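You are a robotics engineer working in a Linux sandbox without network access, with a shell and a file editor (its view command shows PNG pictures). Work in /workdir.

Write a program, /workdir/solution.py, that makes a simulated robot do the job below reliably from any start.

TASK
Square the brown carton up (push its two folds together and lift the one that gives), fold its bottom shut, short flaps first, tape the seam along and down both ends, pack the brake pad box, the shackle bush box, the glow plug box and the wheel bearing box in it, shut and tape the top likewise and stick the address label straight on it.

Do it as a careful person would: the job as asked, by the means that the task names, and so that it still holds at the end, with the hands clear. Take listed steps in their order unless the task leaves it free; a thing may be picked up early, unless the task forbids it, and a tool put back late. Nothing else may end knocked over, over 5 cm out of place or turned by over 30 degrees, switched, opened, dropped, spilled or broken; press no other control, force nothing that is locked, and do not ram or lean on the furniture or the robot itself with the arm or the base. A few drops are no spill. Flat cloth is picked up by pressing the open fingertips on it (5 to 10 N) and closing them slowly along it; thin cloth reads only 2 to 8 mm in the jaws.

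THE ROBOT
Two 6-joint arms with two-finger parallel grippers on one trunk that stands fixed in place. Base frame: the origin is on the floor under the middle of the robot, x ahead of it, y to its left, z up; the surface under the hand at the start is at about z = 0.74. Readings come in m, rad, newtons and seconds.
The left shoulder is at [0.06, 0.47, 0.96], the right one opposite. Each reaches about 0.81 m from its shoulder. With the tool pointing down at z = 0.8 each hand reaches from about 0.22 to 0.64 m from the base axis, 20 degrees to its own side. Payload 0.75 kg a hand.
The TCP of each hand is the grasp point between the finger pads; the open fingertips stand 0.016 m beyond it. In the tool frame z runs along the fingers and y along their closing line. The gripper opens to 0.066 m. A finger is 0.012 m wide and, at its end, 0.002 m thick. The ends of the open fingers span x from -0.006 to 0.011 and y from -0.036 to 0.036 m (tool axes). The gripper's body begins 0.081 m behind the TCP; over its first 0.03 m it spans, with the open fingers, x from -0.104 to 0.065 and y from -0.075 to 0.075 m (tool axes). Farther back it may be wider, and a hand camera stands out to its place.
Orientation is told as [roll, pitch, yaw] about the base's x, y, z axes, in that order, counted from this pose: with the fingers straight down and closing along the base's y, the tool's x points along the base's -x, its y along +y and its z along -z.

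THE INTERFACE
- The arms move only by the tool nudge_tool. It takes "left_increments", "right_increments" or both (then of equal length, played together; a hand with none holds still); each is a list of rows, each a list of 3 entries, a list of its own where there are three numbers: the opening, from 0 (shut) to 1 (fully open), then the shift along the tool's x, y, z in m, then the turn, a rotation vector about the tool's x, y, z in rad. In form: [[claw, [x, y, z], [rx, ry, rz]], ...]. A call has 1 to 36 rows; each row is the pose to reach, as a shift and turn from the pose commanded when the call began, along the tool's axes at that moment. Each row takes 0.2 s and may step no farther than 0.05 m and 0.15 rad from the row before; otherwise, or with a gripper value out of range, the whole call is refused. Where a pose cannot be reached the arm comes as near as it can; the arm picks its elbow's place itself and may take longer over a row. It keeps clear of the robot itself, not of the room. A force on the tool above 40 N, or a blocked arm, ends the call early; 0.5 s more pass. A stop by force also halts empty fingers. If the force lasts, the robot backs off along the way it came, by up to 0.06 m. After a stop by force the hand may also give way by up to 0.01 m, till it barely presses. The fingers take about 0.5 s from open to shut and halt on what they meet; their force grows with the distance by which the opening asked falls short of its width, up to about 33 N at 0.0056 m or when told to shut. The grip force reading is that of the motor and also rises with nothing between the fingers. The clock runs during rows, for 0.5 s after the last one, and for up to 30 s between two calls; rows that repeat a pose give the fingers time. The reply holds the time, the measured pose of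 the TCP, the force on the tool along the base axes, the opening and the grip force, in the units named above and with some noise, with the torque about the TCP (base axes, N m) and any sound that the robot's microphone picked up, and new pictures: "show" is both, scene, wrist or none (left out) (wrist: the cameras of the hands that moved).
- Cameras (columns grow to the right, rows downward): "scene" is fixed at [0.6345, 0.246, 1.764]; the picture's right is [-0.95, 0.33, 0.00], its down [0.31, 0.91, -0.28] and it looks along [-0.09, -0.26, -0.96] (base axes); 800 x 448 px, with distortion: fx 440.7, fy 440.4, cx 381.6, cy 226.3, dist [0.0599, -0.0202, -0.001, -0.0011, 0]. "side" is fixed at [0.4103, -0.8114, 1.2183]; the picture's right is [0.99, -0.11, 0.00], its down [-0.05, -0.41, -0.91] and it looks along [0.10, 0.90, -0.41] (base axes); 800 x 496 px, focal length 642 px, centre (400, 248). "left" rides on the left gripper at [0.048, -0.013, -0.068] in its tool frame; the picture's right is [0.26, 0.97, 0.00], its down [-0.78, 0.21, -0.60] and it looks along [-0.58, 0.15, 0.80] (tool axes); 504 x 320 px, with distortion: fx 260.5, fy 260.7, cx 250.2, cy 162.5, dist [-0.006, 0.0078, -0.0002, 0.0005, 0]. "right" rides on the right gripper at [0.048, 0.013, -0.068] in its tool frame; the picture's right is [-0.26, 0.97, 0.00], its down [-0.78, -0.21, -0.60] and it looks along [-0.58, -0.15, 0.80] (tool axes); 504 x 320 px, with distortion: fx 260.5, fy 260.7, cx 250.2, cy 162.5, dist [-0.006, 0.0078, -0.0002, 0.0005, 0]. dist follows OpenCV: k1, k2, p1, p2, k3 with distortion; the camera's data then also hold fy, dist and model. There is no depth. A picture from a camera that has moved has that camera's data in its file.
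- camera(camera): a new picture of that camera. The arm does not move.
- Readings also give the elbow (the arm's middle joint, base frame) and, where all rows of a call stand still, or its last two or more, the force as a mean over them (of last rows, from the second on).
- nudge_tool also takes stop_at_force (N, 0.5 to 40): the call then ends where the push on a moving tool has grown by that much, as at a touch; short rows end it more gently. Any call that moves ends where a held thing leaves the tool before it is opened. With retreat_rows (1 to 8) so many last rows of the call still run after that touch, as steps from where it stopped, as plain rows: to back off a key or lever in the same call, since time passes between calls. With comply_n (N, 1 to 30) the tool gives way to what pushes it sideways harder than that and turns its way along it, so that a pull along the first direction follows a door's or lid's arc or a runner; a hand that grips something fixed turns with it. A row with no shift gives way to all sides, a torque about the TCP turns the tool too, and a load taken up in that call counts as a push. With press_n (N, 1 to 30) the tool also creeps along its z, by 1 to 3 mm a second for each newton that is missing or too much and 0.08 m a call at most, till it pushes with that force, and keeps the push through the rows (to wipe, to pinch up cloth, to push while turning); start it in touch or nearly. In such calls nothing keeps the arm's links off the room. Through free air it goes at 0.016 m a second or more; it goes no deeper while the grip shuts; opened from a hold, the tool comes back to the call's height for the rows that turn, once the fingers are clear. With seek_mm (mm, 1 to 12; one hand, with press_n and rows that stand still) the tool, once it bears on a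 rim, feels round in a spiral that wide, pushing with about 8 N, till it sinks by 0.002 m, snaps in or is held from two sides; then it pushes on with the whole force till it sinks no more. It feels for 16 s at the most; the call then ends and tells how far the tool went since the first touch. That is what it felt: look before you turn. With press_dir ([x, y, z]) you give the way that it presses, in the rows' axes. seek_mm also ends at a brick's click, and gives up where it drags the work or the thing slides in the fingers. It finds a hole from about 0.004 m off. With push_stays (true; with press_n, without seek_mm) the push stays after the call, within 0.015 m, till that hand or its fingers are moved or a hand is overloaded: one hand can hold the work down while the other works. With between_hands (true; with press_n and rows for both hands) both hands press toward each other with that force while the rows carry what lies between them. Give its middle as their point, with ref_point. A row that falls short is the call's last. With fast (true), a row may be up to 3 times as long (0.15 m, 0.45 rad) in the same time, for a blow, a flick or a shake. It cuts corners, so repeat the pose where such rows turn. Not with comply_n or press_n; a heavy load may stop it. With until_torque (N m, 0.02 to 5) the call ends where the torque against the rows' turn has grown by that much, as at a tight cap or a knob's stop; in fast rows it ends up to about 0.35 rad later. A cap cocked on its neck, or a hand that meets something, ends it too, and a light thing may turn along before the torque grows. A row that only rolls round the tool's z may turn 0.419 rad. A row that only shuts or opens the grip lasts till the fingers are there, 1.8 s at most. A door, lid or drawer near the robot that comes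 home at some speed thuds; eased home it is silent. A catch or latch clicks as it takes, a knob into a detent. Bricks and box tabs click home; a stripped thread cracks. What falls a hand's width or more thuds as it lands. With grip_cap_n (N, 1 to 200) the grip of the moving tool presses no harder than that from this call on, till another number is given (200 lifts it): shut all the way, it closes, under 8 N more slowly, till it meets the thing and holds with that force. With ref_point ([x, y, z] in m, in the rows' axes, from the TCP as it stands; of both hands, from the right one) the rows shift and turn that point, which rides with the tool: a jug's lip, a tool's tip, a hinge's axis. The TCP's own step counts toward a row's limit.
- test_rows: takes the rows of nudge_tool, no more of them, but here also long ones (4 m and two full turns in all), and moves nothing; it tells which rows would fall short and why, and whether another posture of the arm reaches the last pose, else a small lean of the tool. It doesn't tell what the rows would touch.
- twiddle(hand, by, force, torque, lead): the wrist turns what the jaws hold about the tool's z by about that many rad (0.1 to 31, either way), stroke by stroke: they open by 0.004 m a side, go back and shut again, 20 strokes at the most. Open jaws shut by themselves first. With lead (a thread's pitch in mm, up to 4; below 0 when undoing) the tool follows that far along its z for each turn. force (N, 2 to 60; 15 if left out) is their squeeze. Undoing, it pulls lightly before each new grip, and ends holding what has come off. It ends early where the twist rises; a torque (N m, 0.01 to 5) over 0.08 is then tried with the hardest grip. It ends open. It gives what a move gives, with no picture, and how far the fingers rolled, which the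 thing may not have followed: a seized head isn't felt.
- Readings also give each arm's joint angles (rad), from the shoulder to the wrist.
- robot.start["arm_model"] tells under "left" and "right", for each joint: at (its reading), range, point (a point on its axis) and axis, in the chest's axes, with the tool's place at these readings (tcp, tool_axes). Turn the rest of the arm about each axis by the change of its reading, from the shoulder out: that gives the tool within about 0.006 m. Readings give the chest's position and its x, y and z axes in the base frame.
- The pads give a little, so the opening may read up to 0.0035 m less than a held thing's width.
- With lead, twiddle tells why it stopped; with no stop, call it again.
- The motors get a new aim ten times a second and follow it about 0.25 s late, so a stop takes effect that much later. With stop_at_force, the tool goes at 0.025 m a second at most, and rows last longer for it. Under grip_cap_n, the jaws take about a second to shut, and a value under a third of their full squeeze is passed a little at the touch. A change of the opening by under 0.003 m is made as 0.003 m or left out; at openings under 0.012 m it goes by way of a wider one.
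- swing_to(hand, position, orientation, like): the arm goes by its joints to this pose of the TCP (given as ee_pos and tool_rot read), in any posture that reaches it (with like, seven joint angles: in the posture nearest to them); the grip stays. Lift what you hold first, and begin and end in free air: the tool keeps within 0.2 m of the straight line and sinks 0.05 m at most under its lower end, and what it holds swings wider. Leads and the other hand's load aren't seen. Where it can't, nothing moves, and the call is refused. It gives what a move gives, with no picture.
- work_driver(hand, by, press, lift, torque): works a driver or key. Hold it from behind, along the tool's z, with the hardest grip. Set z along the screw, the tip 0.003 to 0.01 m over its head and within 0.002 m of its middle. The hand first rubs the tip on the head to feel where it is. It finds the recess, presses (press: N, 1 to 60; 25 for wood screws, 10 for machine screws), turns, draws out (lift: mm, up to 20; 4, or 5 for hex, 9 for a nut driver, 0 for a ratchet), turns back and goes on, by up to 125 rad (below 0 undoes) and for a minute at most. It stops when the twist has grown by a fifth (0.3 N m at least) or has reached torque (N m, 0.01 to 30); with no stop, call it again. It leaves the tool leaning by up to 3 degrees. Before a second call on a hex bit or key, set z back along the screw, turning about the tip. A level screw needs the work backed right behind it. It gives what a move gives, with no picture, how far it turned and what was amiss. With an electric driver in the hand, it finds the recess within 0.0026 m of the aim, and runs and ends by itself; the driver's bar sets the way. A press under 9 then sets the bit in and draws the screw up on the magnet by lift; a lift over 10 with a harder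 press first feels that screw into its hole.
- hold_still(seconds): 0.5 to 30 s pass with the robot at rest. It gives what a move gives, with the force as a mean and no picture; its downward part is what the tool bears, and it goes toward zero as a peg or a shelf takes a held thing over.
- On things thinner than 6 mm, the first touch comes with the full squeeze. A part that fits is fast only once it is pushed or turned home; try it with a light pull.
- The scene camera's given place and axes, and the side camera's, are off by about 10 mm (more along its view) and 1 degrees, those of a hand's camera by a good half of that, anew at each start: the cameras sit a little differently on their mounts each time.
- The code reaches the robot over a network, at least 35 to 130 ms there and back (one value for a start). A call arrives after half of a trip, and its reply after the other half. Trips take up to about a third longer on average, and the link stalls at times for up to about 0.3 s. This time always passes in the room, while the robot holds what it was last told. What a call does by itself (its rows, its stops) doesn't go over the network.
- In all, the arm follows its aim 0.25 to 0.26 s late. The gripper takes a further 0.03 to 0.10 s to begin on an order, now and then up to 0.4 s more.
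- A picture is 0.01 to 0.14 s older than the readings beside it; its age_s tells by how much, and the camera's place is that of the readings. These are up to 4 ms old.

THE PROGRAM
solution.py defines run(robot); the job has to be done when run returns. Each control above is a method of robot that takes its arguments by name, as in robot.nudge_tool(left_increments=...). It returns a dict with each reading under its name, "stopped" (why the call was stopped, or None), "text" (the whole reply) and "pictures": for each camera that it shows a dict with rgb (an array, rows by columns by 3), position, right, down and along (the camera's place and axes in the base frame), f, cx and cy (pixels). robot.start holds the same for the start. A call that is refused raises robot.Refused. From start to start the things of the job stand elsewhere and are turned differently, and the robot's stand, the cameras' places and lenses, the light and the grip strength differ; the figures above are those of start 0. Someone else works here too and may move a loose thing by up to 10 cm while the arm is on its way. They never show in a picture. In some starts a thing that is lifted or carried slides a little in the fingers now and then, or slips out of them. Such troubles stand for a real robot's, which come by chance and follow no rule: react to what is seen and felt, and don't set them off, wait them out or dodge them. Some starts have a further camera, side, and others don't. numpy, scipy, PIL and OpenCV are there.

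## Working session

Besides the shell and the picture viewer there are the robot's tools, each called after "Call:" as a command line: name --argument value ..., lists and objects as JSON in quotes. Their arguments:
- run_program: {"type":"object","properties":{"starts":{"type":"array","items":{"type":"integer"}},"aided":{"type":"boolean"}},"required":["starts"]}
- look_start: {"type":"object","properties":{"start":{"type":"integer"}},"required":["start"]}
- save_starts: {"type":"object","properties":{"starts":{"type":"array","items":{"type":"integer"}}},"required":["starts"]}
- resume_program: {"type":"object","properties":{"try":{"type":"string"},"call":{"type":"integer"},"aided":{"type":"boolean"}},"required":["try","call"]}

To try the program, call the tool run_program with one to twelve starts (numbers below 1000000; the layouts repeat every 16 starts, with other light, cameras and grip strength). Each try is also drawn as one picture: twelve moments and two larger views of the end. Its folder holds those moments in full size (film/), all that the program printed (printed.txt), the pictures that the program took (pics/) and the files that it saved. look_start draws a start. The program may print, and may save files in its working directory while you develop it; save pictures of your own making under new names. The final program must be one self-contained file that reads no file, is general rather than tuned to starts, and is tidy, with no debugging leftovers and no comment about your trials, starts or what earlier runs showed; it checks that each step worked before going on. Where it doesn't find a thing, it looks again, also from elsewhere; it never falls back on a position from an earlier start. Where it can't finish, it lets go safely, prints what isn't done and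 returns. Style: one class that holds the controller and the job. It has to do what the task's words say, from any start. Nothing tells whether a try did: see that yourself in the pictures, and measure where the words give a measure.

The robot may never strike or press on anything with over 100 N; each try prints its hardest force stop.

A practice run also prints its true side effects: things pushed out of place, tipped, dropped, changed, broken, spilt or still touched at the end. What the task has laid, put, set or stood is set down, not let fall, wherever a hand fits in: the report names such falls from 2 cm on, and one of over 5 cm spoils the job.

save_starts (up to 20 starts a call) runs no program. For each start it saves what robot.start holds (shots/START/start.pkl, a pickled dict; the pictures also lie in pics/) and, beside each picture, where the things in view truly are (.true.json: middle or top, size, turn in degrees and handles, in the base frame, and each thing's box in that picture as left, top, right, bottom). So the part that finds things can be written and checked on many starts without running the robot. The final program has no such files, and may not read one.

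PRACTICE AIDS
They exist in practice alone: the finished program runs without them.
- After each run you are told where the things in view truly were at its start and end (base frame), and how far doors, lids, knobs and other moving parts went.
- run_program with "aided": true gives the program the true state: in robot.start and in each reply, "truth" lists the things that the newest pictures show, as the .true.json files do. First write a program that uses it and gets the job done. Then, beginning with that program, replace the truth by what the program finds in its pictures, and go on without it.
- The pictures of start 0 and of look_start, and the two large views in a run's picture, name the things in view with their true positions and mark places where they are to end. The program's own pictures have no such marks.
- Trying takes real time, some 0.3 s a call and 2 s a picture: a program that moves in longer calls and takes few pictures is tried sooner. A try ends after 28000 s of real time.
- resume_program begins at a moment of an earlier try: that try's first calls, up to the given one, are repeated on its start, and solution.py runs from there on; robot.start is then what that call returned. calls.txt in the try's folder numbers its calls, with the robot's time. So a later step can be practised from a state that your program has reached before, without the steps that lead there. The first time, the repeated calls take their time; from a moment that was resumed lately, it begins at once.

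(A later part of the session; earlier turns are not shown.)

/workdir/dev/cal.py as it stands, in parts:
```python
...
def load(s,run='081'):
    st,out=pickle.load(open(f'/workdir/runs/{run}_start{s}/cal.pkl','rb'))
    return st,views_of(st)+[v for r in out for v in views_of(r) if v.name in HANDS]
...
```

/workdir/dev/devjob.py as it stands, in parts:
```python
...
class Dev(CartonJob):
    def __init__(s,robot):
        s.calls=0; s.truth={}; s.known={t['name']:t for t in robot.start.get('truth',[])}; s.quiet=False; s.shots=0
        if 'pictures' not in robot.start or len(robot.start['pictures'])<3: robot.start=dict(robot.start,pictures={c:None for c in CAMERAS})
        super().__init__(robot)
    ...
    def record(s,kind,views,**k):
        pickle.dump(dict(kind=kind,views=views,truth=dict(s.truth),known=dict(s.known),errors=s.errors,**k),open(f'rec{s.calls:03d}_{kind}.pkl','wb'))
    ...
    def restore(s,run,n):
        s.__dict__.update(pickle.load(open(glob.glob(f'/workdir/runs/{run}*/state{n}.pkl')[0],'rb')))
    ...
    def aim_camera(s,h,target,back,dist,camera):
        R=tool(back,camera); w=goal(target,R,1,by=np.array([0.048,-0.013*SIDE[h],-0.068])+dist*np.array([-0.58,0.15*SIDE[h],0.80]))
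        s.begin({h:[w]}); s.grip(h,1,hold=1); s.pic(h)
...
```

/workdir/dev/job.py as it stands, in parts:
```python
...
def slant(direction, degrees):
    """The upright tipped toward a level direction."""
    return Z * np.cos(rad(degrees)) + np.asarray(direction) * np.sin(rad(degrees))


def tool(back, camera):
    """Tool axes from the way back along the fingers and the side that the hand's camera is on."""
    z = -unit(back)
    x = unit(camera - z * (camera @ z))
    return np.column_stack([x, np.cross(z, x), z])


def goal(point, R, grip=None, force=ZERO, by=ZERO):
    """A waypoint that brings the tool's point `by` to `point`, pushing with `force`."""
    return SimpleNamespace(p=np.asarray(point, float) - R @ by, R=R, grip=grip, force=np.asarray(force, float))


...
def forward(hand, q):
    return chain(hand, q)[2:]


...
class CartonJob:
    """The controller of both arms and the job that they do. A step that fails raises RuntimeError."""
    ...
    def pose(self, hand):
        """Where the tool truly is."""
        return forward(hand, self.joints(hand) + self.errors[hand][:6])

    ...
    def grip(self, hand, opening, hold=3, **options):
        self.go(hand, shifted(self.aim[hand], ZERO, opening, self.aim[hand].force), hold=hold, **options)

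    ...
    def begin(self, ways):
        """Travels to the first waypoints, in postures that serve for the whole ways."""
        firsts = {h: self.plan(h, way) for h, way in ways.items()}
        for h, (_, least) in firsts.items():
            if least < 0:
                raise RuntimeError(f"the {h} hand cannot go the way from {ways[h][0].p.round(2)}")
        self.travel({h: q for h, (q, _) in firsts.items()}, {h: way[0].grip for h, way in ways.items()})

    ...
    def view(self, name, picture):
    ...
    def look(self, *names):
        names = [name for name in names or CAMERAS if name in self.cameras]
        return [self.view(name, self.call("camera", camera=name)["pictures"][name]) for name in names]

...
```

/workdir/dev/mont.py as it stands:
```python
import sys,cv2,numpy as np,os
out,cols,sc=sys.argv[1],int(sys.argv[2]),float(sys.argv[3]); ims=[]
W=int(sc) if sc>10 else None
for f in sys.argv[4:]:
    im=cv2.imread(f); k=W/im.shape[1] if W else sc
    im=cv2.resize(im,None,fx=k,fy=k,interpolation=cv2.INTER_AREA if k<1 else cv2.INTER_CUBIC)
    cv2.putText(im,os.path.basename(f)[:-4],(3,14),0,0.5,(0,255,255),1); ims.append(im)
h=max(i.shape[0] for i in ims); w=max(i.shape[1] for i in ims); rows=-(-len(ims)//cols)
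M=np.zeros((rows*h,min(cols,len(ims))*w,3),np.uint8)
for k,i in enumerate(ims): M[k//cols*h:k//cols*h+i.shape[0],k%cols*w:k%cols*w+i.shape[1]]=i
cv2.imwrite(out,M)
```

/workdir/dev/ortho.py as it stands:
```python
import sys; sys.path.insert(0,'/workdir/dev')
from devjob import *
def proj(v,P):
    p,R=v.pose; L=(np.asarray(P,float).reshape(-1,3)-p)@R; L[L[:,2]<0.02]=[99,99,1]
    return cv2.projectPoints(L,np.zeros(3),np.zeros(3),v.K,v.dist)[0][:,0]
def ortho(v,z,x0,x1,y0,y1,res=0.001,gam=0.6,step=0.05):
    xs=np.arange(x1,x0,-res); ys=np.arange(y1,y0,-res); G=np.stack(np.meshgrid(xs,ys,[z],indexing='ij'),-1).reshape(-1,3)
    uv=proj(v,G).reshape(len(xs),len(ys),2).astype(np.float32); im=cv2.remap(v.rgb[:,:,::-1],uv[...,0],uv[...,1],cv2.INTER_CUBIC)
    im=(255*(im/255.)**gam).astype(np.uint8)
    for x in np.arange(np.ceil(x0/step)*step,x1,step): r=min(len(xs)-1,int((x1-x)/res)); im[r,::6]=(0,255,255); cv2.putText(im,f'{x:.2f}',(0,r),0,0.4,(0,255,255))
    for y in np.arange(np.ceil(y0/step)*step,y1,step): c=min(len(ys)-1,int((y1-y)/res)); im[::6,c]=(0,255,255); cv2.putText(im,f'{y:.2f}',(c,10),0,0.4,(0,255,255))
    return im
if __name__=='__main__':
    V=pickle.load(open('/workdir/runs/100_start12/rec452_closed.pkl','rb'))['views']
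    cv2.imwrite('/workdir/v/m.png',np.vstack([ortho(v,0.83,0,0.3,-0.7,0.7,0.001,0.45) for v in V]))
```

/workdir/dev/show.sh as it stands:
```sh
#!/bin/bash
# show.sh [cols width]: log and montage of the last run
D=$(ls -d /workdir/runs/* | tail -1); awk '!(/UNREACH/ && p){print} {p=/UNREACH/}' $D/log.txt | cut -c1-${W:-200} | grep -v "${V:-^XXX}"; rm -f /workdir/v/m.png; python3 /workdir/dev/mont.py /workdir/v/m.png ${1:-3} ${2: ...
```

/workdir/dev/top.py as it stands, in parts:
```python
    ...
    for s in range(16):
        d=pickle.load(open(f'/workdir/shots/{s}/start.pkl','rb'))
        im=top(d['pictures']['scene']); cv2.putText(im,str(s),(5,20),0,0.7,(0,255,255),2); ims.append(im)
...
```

Call:
resume_program --try "108_start12" --call 193 --aided true

```text
start 12: the program crashed; ended at 365 s after 4 calls; force stops 1, the hardest at 40 N; side effects: carton is still touched; carton back is still touched; tape gun is still touched; picture: runs/109_start12/film.png
truly, at the start (base frame, m): brown carton middle [0.455, -0.025, 0.742], turned -90.0 degrees; brake pad box middle [0.33, 0.177, 0.759], turned -94.0 degrees; brown carton inside top [0.41, -0.025, 0.818], turned -90.0 degrees; shackle bush box middle [0.678, 0.224, 0.76], turned 68.0 degrees; glow plug box middle [0.415, 0.177, 0.752], turned -91.0 degrees; wheel bearing box middle [0.542, 0.268, 0.751], turned 94.0 degrees; address label middle [0.39, 0.317, 0.815], turned -90.0 degrees; brown carton front bottom flap middle [0.366, -0.025, 0.742], turned to 0.0 degrees (shut 90.0, open 0.0); brown carton left bottom flap middle [0.37, 0.01, 0.748], turned to 0.0 degrees (shut 90.0, open 0.0); brown carton back bottom flap middle [0.366, -0.175, 0.751], turned to 0.0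 degrees (shut 90.0, open 0.0); brown carton left wall middle [0.455, 0.01, 0.748], turned to 2.0 degrees (shut 90.0, open 0.0); brown carton back wall middle [0.455, -0.175, 0.751], turned to 178.0 degrees (shut 90.0, open 0.0); brown carton right bottom flap middle [0.37, -0.21, 0.744], turned to -0.0 degrees (shut 90.0, open 0.0); brown carton right wall middle [0.455, -0.21, 0.744], turned to 2.0 degrees (shut 90.0, open 0.0); brown carton left top flap middle [0.54, 0.01, 0.748], turned to 0.0 degrees (shut 90.0, open 0.0); brown carton front top flap middle [0.544, -0.025, 0.742], turned to 0.0 degrees (shut 90.0, open 0.0)
truly, at the end (base frame, m): brown carton middle [0.366, -0.219, 0.867], turned -14.0 degrees; brake pad box middle [0.33, 0.177, 0.759], turned -94.0 degrees; brown carton inside top [0.384, -0.144, 0.912], turned -14.0 degrees; shackle bush box middle [0.678, 0.224, 0.76], turned 68.0 degrees; glow plug box middle [0.415, 0.177, 0.752], turned -91.0 degrees; wheel bearing box middle [0.542, 0.268, 0.751], turned 94.0 degrees; address label middle [0.39, 0.317, 0.815], turned -90.0 degrees; brown carton back wall middle [0.409, -0.071, 0.866], turned to 92.6 degrees (shut 90.0, open 0.0); brown carton front bottom flap middle [0.375, -0.181, 0.918], turned to 90.2 degrees (shut 90.0, open 0.0); brown carton back bottom flap middle [0.399, -0.108, 0.917], turned to 90.3 degrees (shut 90.0, open 0.0); brown carton back top flap middle [0.408, -0.072, 0.778], turned to 0.9 degrees (shut 90.0, open 0.0); brown carton front top flap middle [0.365, -0.219, 0.779], turned to 0.5 degrees (shut 90.0, open 0.0); brown carton right bottom flap middle [0.459, -0.161, 0.914], turned to 90.0 degrees (shut 90.0, open 0.0); brown carton left bottom flap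 middle [0.315, -0.129, 0.914], turned to 90.0 degrees (shut 90.0, open 0.0); brown carton right wall middle [0.496, -0.172, 0.867], turned to 87.4 degrees (shut 90.0, open 0.0); brown carton left wall middle [0.278, -0.118, 0.867], turned to 87.4 degrees (shut 90.0, open 0.0)
truly, parts that move: brown carton front bottom flap turns from 90 (shut) to 0 (open) degrees: 0 at the start, 0 to 90.2 on the way, 90.2 at the end; brown carton left bottom flap turns from 90 (shut) to 0 (open) degrees: 0 at the start, 0 to 90 on the way, 90 at the end; brown carton back bottom flap turns from 90 (shut) to 0 (open) degrees: 0 at the start, 0 to 90.3 on the way, 90.3 at the end; brown carton left wall turns from 90 (shut) to 0 (open) degrees: 2 at the start, 2 to 87.4 on the way, 87.4 at the end; brown carton back wall turns from 90 (shut) to 0 (open) degrees: 178 at the start, 92.6 to 178 on the way, 92.6 at the end; brown carton right bottom flap turns from 90 (shut) to 0 (open) degrees: -0 at the start, -0 to 90 on the way, 90 at the end; brown carton right wall turns from 90 (shut) to 0 (open) degrees: 2 at the start, 2 to 87.4 on the way, 87.4 at the end; brown carton left top flap turns from 90 (shut) to 0 (open) degrees: 0 at the start, 0 to 0 on the way, 0 at the end
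Traceback (most recent call last):
  File "solution.py", line 5, in run
    j.flip(c,np.array([0.385,-0.10,TABLE]))
    ~~~~~~^^^^^^^^^^^^^^^^^^^^^^^^^^^^^^^^^
  File "/workdir/dev/job.py", line 831, in flip
    do([both(c, 0.856, yaw, 0, 11)], step=0.005, hold=2)
    ~~^^^^^^^^^^^^^^^^^^^^^^^^^^^^^^^^^^^^^^^^^^^^^^^^^^
  File "/workdir/dev/job.py", line 822, in do
    self.move(dict(zip(HANDS, zip(*stages))), **options)
    ~~~~~~~~~^^^^^^^^^^^^^^^^^^^^^^^^^^^^^^^^^^^^^^^^^^^
  File "/workdir/dev/job.py", line 470, in move
    self.play({h: [self.lead(h, *row) for row in path[h]] for h in ways}, hold, **options)
    ~~~~~~~~~^^^^^^^^^^^^^^^^^^^^^^^^^^^^^^^^^^^^^^^^^^^^^^^^^^^^^^^^^^^^^^^^^^^^^^^^^^^^^
  File "/workdir/dev/devjob.py", line 37, in play
    super().play(commands,hold,**k)
    ~~~~~~~~~~~~^^^^^^^^^^^^^^^^^^^
  File "/workdir/dev/job.py", line 452, in play
    raise RuntimeError("a move ended early: " + str(reply["stopped"] or "out of reach"))
RuntimeError: a move ended early: stopped in row 4 (right hand): the force on the tool passed its limit at 40 N (the readings are from after the stop); the commanded pose is now the measured one
```

```bash
cd /workdir; V="brake" W=170 bash dev/show.sh 5 360; cp v/m.png v/a.png; python3 dev/lay.py
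```

```text
195 t362 flip l:[0.426,-0.001,0.966] e[1,-3,3] F[-7,6,-1] o0.000 r:[0.357,-0.282,0.957] e[-1,0,-1] F[1,-1,1] o0.066
196 t364 flip l:[0.416,-0.043,0.868] e[2,-1,3] F[-5,6,1] o0.000 r:[0.376,-0.24,0.87] e[8,-2,15] F[-11,-6,35] o0.066
!! 197 stopped in row 4 (right hand): the force on the tool passed its limit at 40 N (the readings are from after the stop); the commanded pose is now the measured one st[ WARN:0@0.011] global loadsave.cpp:275 findDecoder imread_('/workdir/runs/109_start12/p[0-9]*.jpg'): can't open/read file: check file path/integrity
Traceback (most recent call last):
  File "/workdir/dev/mont.py", line 5, in <module>
    im=cv2.imread(f); k=W/im.shape[1] if W else sc
                          ^^^^^^^^
AttributeError: 'NoneType' object has no attribute 'shape'
cp: cannot stat 'v/m.png': No such file or directory
```

View /workdir/v/a.png

```text
The path /workdir/v/a.png does not exist. Please provide a valid path.
```

View /workdir/v/m.png

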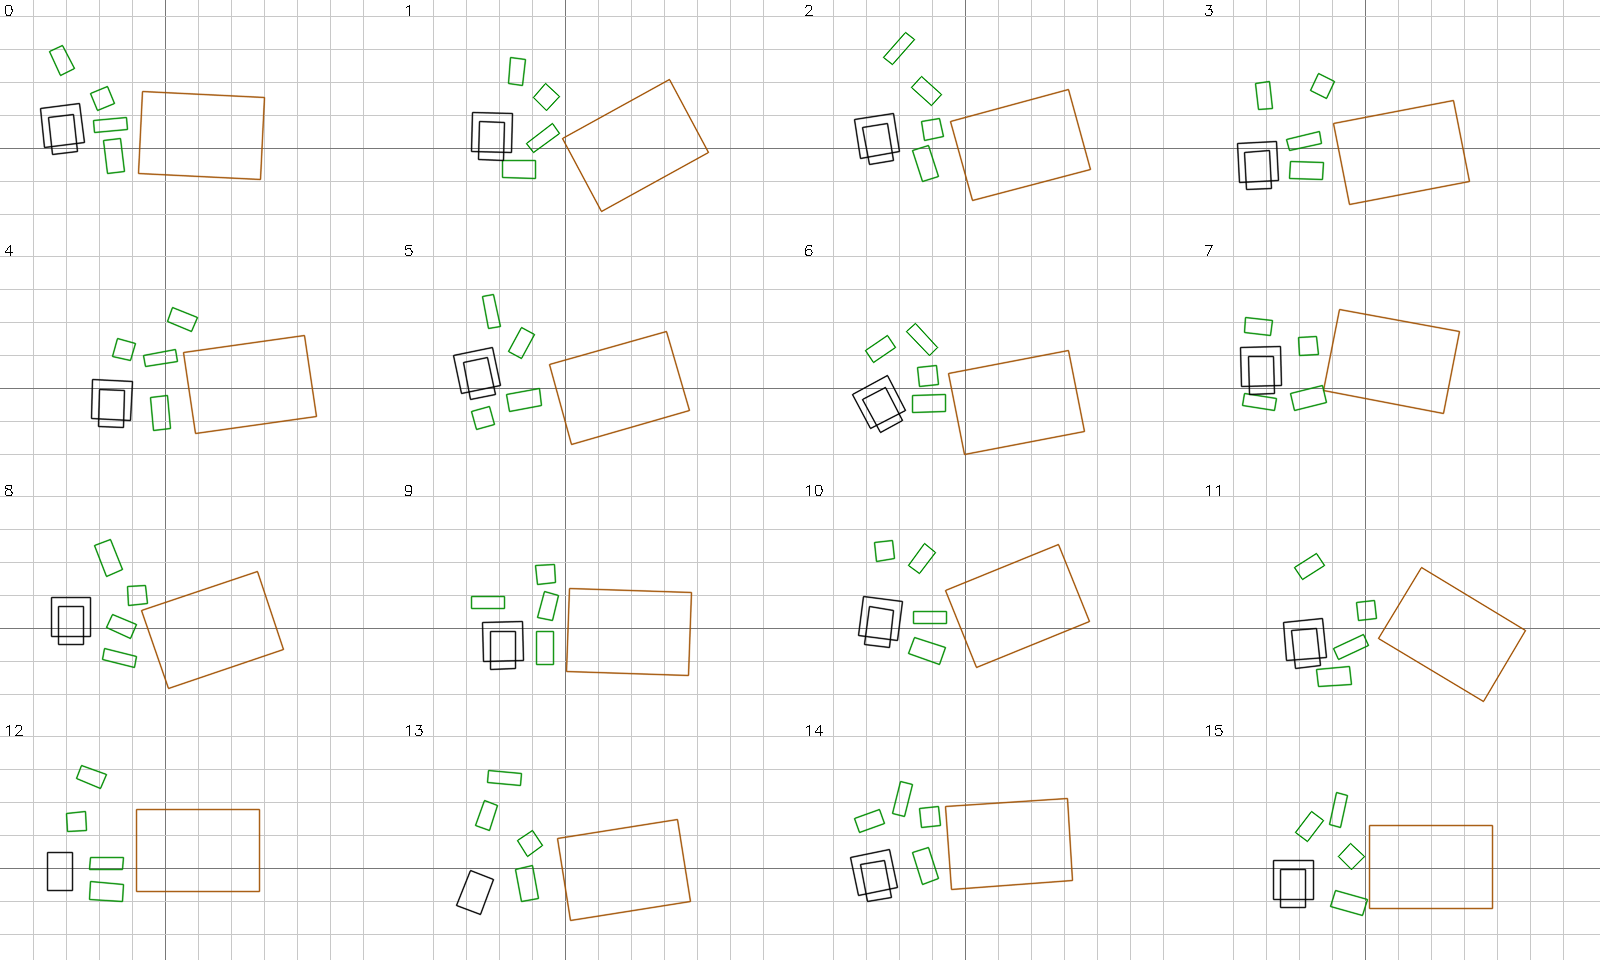

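```bash
cd /workdir; cat > dev/t.py <<'E'
import sys; sys.path.insert(0,'/workdir/dev')
from devjob import *
from ortho import *
class R: pass
ims=[]
for s in range(16):
    r=R(); r.start=pickle.load(open(f'/workdir/shots/{s}/start.pkl','rb')); j=CartonJob(r)
    v=j.view('scene',r.start['pictures']['scene'])
    im=ortho(v,0.76,0.15,0.9,-0.75,0.5,0.0028,0.9,0.1); cv2.putText(im,str(s),(200,25),0,0.7,(0,255,0),2); ims.append(im)
cv2.imwrite('/workdir/v/m.png',np.vstack([np.hstack(ims[i*4:i*4+4]) for i in range(4)]))
E
python3 dev/t.py
```

```text
(no output)
```

View /workdir/v/m.png

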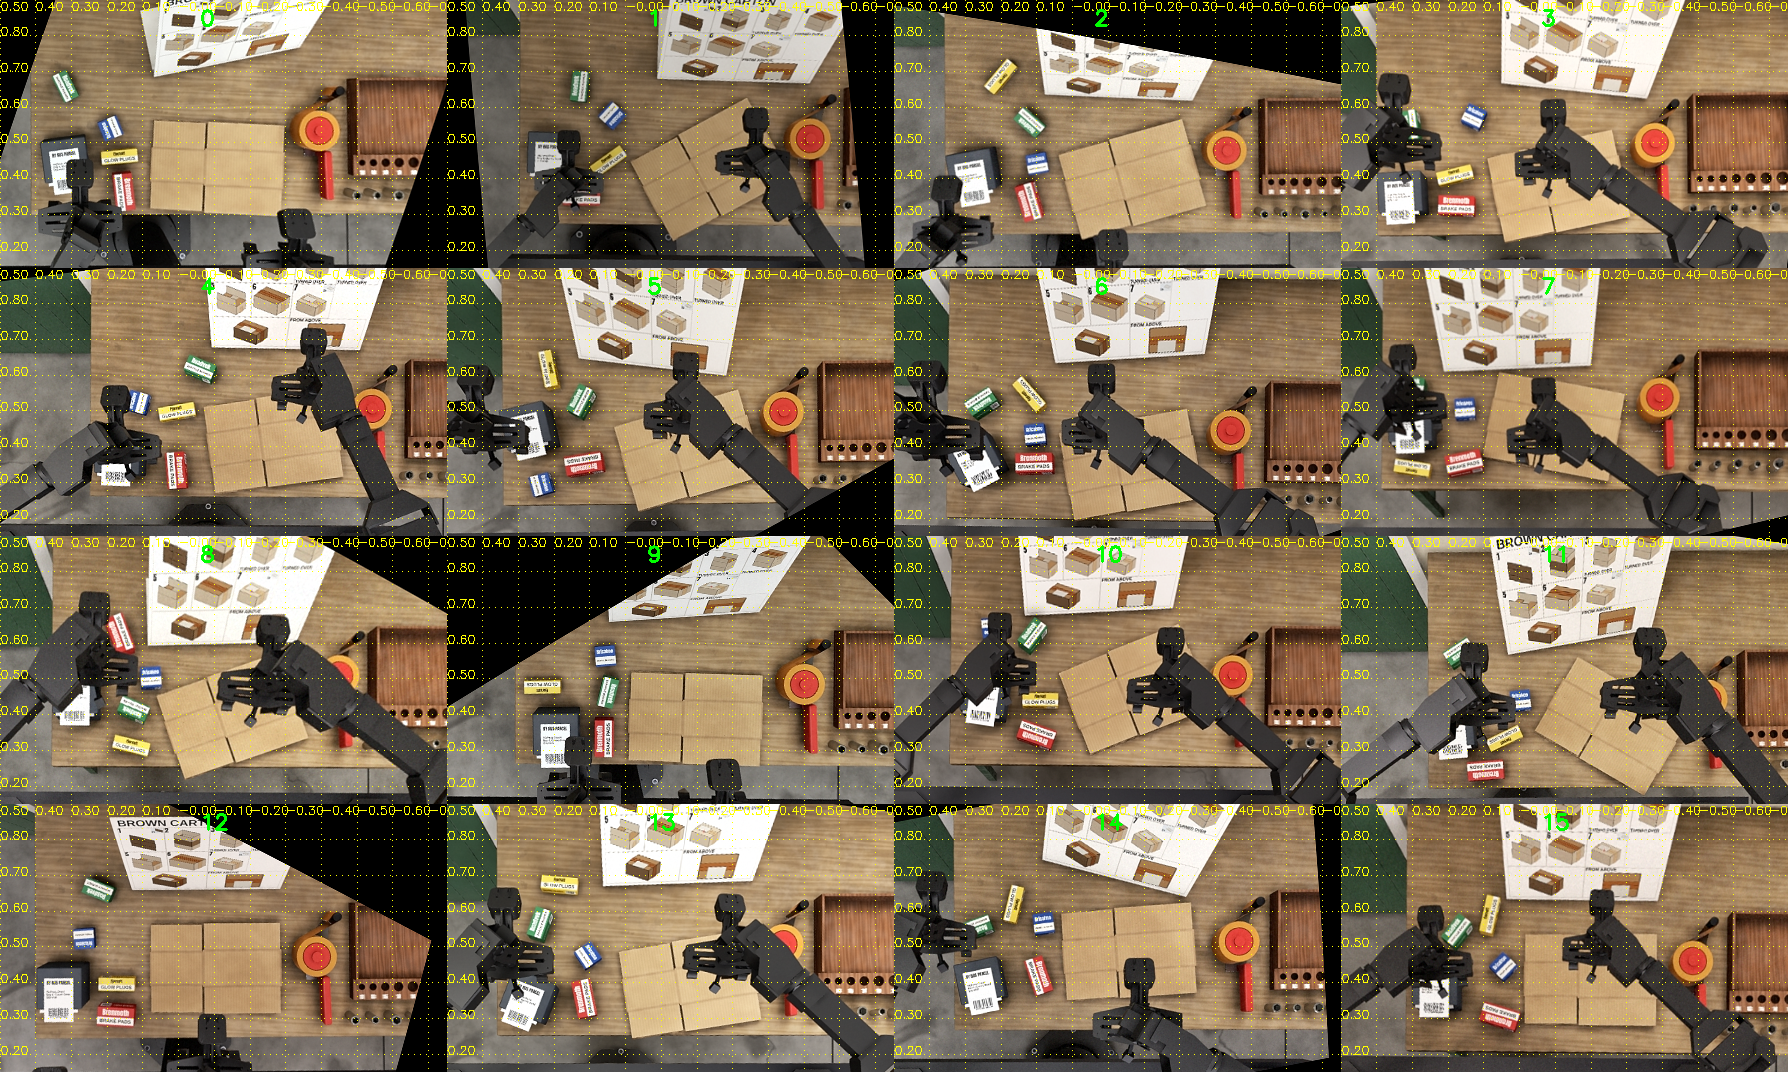

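```bash
cd /workdir; cat > solution.py <<'E'
import sys; sys.path.insert(0,'/workdir/dev')
from devjob import *
def run(robot):
    j=Dev(robot); j.restore('082',42); j.quiet=True; V=[]
    T=np.array([0.38,0.05,0.93])
    for cam,g in ((X,1),(-Y,0),(Y,1)):
        j.begin({'left':[goal(T,tool(Z,cam),g)]})
        for back,up in ((slant(-Y,88),Z),):
            j.aim_camera('right',T+0.11*Z,back,0.30,up); V+=j.look('right')
    j.record('hand',V)
E
python3 dev/dry.py
```

```text
dry ok 32
```

Call:
resume_program --try "109_start12" --call 42

```text
start 12: the program ran to its end; ended at 105 s after 18 calls; force stops 0; side effects: none; picture: runs/110_start12/film.png
truly, at the start (base frame, m): brown carton middle [0.455, -0.025, 0.742], turned -90.0 degrees; brake pad box middle [0.33, 0.177, 0.759], turned -94.0 degrees; brown carton inside top [0.41, -0.025, 0.818], turned -90.0 degrees; shackle bush box middle [0.678, 0.224, 0.76], turned 68.0 degrees; glow plug box middle [0.415, 0.177, 0.752], turned -91.0 degrees; wheel bearing box middle [0.542, 0.268, 0.751], turned 94.0 degrees; address label middle [0.39, 0.317, 0.815], turned -90.0 degrees; brown carton front bottom flap middle [0.366, -0.025, 0.742], turned to 0.0 degrees (shut 90.0, open 0.0); brown carton left bottom flap middle [0.37, 0.01, 0.748], turned to 0.0 degrees (shut 90.0, open 0.0); brown carton back bottom flap middle [0.366, -0.175, 0.751], turned to 0.0 degrees (shut 90.0, open 0.0); brown carton left wall middle [0.455, 0.01, 0.748], turned to 2.0 degrees (shut 90.0, open 0.0); brown carton back wall middle [0.455, -0.175, 0.751], turned to 178.0 degrees (shut 90.0, open 0.0); brown carton right bottom flap middle [0.37, -0.21, 0.744], turned to -0.0 degrees (shut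 90.0, open 0.0); brown carton right wall middle [0.455, -0.21, 0.744], turned to 2.0 degrees (shut 90.0, open 0.0); brown carton left top flap middle [0.54, 0.01, 0.748], turned to 0.0 degrees (shut 90.0, open 0.0); brown carton front top flap middle [0.544, -0.025, 0.742], turned to 0.0 degrees (shut 90.0, open 0.0)
truly, at the end (base frame, m): brown carton middle [0.455, -0.025, 0.742], turned -90.0 degrees; brake pad box middle [0.33, 0.177, 0.759], turned -94.0 degrees; brown carton inside top [0.41, -0.025, 0.818], turned -90.0 degrees; shackle bush box middle [0.678, 0.224, 0.76], turned 68.0 degrees; glow plug box middle [0.415, 0.177, 0.752], turned -91.0 degrees; wheel bearing box middle [0.542, 0.268, 0.751], turned 94.0 degrees; address label middle [0.39, 0.317, 0.815], turned -90.0 degrees; brown carton left bottom flap middle [0.37, 0.01, 0.748], turned to 0.0 degrees (shut 90.0, open 0.0); brown carton left wall middle [0.455, 0.01, 0.748], turned to 2.0 degrees (shut 90.0, open 0.0); brown carton front bottom flap middle [0.366, -0.025, 0.742], turned to 0.0 degrees (shut 90.0, open 0.0); brown carton left top flap middle [0.54, 0.01, 0.748], turned to 0.0 degrees (shut 90.0, open 0.0); brown carton front top flap middle [0.544, -0.025, 0.742], turned to 0.0 degrees (shut 90.0, open 0.0); brown carton back bottom flap middle [0.366, -0.175, 0.751], turned to 0.0 degrees (shut 90.0, open 0.0); brown carton back wall middle [0.455, -0.175, 0.751], turned to 178.0 degrees (shut 90.0, open 0.0); label feeder middle [0.416, 0.317, 0.777], turned -90.0 degrees; brown carton right bottom flap middle [0.37, -0.21, 0.744], turned to -0.0 degrees (shut 90.0, open 0.0)
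truly, parts that move: brown carton front bottom flap turns from 90 (shut) to 0 (open) degrees: 0 at the start, 0 to 0 on the way, 0 at the end; brown carton left bottom flap turns from 90 (shut) to 0 (open) degrees: 0 at the start, 0 to 0 on the way, 0 at the end; brown carton back bottom flap turns from 90 (shut) to 0 (open) degrees: 0 at the start, 0 to 0 on the way, 0 at the end; brown carton left wall turns from 90 (shut) to 0 (open) degrees: 2 at the start, 2 to 2 on the way, 2 at the end; brown carton back wall turns from 90 (shut) to 0 (open) degrees: 178 at the start, 178 to 178 on the way, 178 at the end; brown carton right bottom flap turns from 90 (shut) to 0 (open) degrees: -0 at the start, -0 to -0 on the way, -0 at the end; brown carton right wall turns from 90 (shut) to 0 (open) degrees: 2 at the start, 2 to 2 on the way, 2 at the end; brown carton left top flap turns from 90 (shut) to 0 (open) degrees: 0 at the start, 0 to 0 on the way, 0 at the end
```

```bash
cd /workdir; cat > dev/t.py <<'E'
import sys; sys.path.insert(0,'/workdir/dev')
from devjob import *
from ortho import proj
r=pickle.load(open(glob.glob('/workdir/runs/110*/rec*hand.pkl')[0],'rb')); ims=[]
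for v,ax in zip(r['views'],(0,1,1)):
    p,R=forward('left',v.arms['left']+r['errors']['left'][:6]); res=0.0006
    a=np.arange(-0.16,0.16,res); z=np.arange(-0.3,0.04,res); A,B=np.meshgrid(a,z)
    P=p+A[...,None]*R[:,ax]+B[...,None]*R[:,2]; uv=proj(v,P).reshape(*A.shape,2).astype(np.float32)
    im=cv2.remap(v.rgb[:,:,::-1],uv[...,0],uv[...,1],cv2.INTER_CUBIC); im=(255*(im/255.)**0.55).astype(np.uint8)
    for t in np.arange(-0.15,0.16,0.05): c=int((t+0.16)/res); im[::5,c]=(0,255,255); cv2.putText(im,f'{t:.2f}',(c,12),0,0.4,(0,255,255))
    for t in np.arange(-0.25,0.04,0.05): c=int((t+0.3)/res); im[c,::5]=(0,255,255); cv2.putText(im,f'{t:.2f}',(0,c),0,0.4,(0,255,255))
    ims.append(im); print(R.T@(v.pose[0]-p))
cv2.imwrite('/workdir/v/m.png',np.hstack(ims))
E
python3 dev/t.py
```

```text
[ 0.044  0.227 -0.277]
[ 0.223 -0.045 -0.279]
[-0.223  0.044 -0.281]
```

View /workdir/v/m.png

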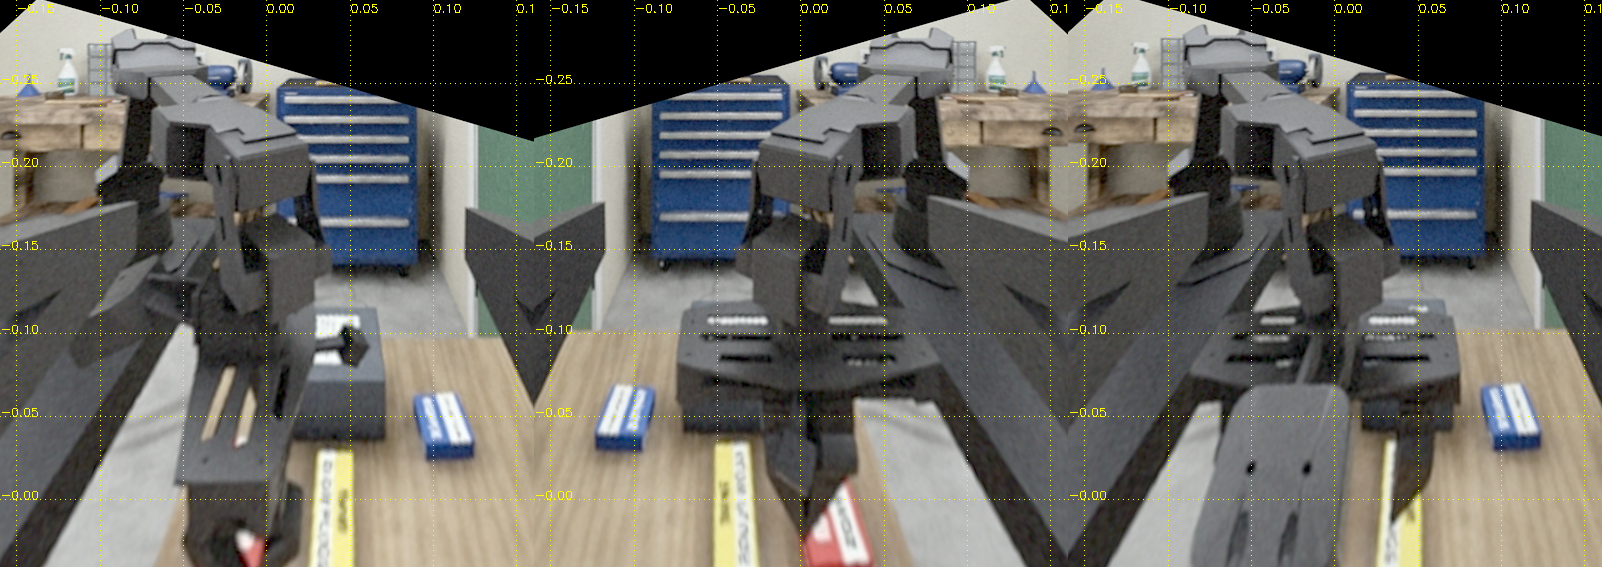

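```bash
cd /workdir; cat > solution.py <<'E'
import sys; sys.path.insert(0,'/workdir/dev')
from devjob import *
def run(robot):
    j=Dev(robot); j.restore('082',42); j.quiet=True; V=[]
    T=np.array([0.42,-0.30,0.96])
    for cam,g in ((-X,1),(-Y,1),(-Y,0)):
        j.begin({'right':[goal(T,tool(slant(Y,15),cam),g)]}); j.grip('right',g); V+=j.look('side')
    j.record('hand',V)
E
python3 dev/dry.py; cat > dev/t.py <<'E'
import sys; sys.path.insert(0,'/workdir/dev')
from devjob import *
from ortho import proj
r=pickle.load(open(glob.glob('/workdir/runs/111*/rec*hand.pkl')[0],'rb')); ims=[]
for v,ax in zip(r['views'],(0,1,1)):
    p,R=forward('right',v.arms['right']+r['errors']['right'][:6]); res=0.0006
    a=np.arange(-0.16,0.16,res); z=np.arange(-0.3,0.04,res); A,B=np.meshgrid(a,z)
    P=p+A[...,None]*R[:,ax]+B[...,None]*R[:,2]; uv=proj(v,P).reshape(*A.shape,2).astype(np.float32)
    im=cv2.remap(v.rgb[:,:,::-1],uv[...,0],uv[...,1],cv2.INTER_CUBIC); im=(255*(im/255.)**0.55).astype(np.uint8)
    for t in np.arange(-0.15,0.16,0.05): c=int((t+0.16)/res); im[::5,c]=(0,255,255); cv2.putText(im,f'{t:.2f}',(c,12),0,0.4,(0,255,255))
    for t in np.arange(-0.25,0.04,0.05): c=int((t+0.3)/res); im[c,::5]=(0,255,255); cv2.putText(im,f'{t:.2f}',(0,c),0,0.4,(0,255,255))
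    ims.append(im); print(R.T@(v.pose[0]-p))
cv2.imwrite('/workdir/v/m.png',np.hstack(ims))
E
```

```text
dry ok 13
```

Call:
resume_program --try "110_start12" --call 42

```text
start 12: the program ran to its end; ended at 84 s after 9 calls; force stops 0; side effects: none; picture: runs/111_start12/film.png
truly, at the start (base frame, m): brown carton middle [0.455, -0.025, 0.742], turned -90.0 degrees; brake pad box middle [0.33, 0.177, 0.759], turned -94.0 degrees; brown carton inside top [0.41, -0.025, 0.818], turned -90.0 degrees; shackle bush box middle [0.678, 0.224, 0.76], turned 68.0 degrees; glow plug box middle [0.415, 0.177, 0.752], turned -91.0 degrees; wheel bearing box middle [0.542, 0.268, 0.751], turned 94.0 degrees; address label middle [0.39, 0.317, 0.815], turned -90.0 degrees; brown carton front bottom flap middle [0.366, -0.025, 0.742], turned to 0.0 degrees (shut 90.0, open 0.0); brown carton left bottom flap middle [0.37, 0.01, 0.748], turned to 0.0 degrees (shut 90.0, open 0.0); brown carton back bottom flap middle [0.366, -0.175, 0.751], turned to 0.0 degrees (shut 90.0, open 0.0); brown carton left wall middle [0.455, 0.01, 0.748], turned to 2.0 degrees (shut 90.0, open 0.0); brown carton back wall middle [0.455, -0.175, 0.751], turned to 178.0 degrees (shut 90.0, open 0.0); brown carton right bottom flap middle [0.37, -0.21, 0.744], turned to -0.0 degrees (shut 90.0, open 0.0); brown carton right wall middle [0.455, -0.21, 0.744], turned to 2.0 degrees (shut 90.0, open 0.0); brown carton left top flap middle [0.54, 0.01, 0.748], turned to 0.0 degrees (shut 90.0, open 0.0); brown carton front top flap middle [0.544, -0.025, 0.742], turned to 0.0 degrees (shut 90.0, open 0.0)
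truly, at the end (base frame, m): brown carton middle [0.455, -0.025, 0.742], turned -90.0 degrees; brake pad box middle [0.33, 0.177, 0.759], turned -94.0 degrees; brown carton inside top [0.41, -0.025, 0.818], turned -90.0 degrees; shackle bush box middle [0.678, 0.224, 0.76], turned 68.0 degrees; glow plug box middle [0.415, 0.177, 0.752], turned -91.0 degrees; wheel bearing box middle [0.542, 0.268, 0.751], turned 94.0 degrees; address label middle [0.39, 0.317, 0.815], turned -90.0 degrees; red tape gun middle [0.459, -0.381, 0.769], turned 2.0 degrees; brown carton right wall middle [0.455, -0.21, 0.744], turned to 2.0 degrees (shut 90.0, open 0.0); brown carton right bottom flap middle [0.37, -0.21, 0.744], turned to -0.0 degrees (shut 90.0, open 0.0); brown carton back wall middle [0.455, -0.175, 0.751], turned to 178.0 degrees (shut 90.0, open 0.0); brown carton back bottom flap middle [0.366, -0.175, 0.751], turned to 0.0 degrees (shut 90.0, open 0.0); brown carton right top flap middle [0.54, -0.21, 0.744], turned to -0.0 degrees (shut 90.0, open 0.0); brown carton back top flap middle [0.544, -0.175, 0.751], turned to 0.0 degrees (shut 90.0, open 0.0); seventeen millimetre socket middle [0.317, -0.479, 0.76], turned -90.0 degrees; fifteen millimetre socket middle [0.317, -0.535, 0.76], turned -90.0 degrees
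truly, parts that move: brown carton front bottom flap turns from 90 (shut) to 0 (open) degrees: 0 at the start, 0 to 0 on the way, 0 at the end; brown carton left bottom flap turns from 90 (shut) to 0 (open) degrees: 0 at the start, 0 to 0 on the way, 0 at the end; brown carton back bottom flap turns from 90 (shut) to 0 (open) degrees: 0 at the start, 0 to 0 on the way, 0 at the end; brown carton left wall turns from 90 (shut) to 0 (open) degrees: 2 at the start, 2 to 2 on the way, 2 at the end; brown carton back wall turns from 90 (shut) to 0 (open) degrees: 178 at the start, 178 to 178 on the way, 178 at the end; brown carton right bottom flap turns from 90 (shut) to 0 (open) degrees: -0 at the start, -0 to -0 on the way, -0 at the end; brown carton right wall turns from 90 (shut) to 0 (open) degrees: 2 at the start, 2 to 2 on the way, 2 at the end; brown carton left top flap turns from 90 (shut) to 0 (open) degrees: 0 at the start, 0 to 0 on the way, 0 at the end
```

```bash
cd /workdir; python3 dev/t.py
```

```text
[ 0.412 -0.75   0.036]
[0.748 0.418 0.036]
[0.748 0.418 0.036]
```

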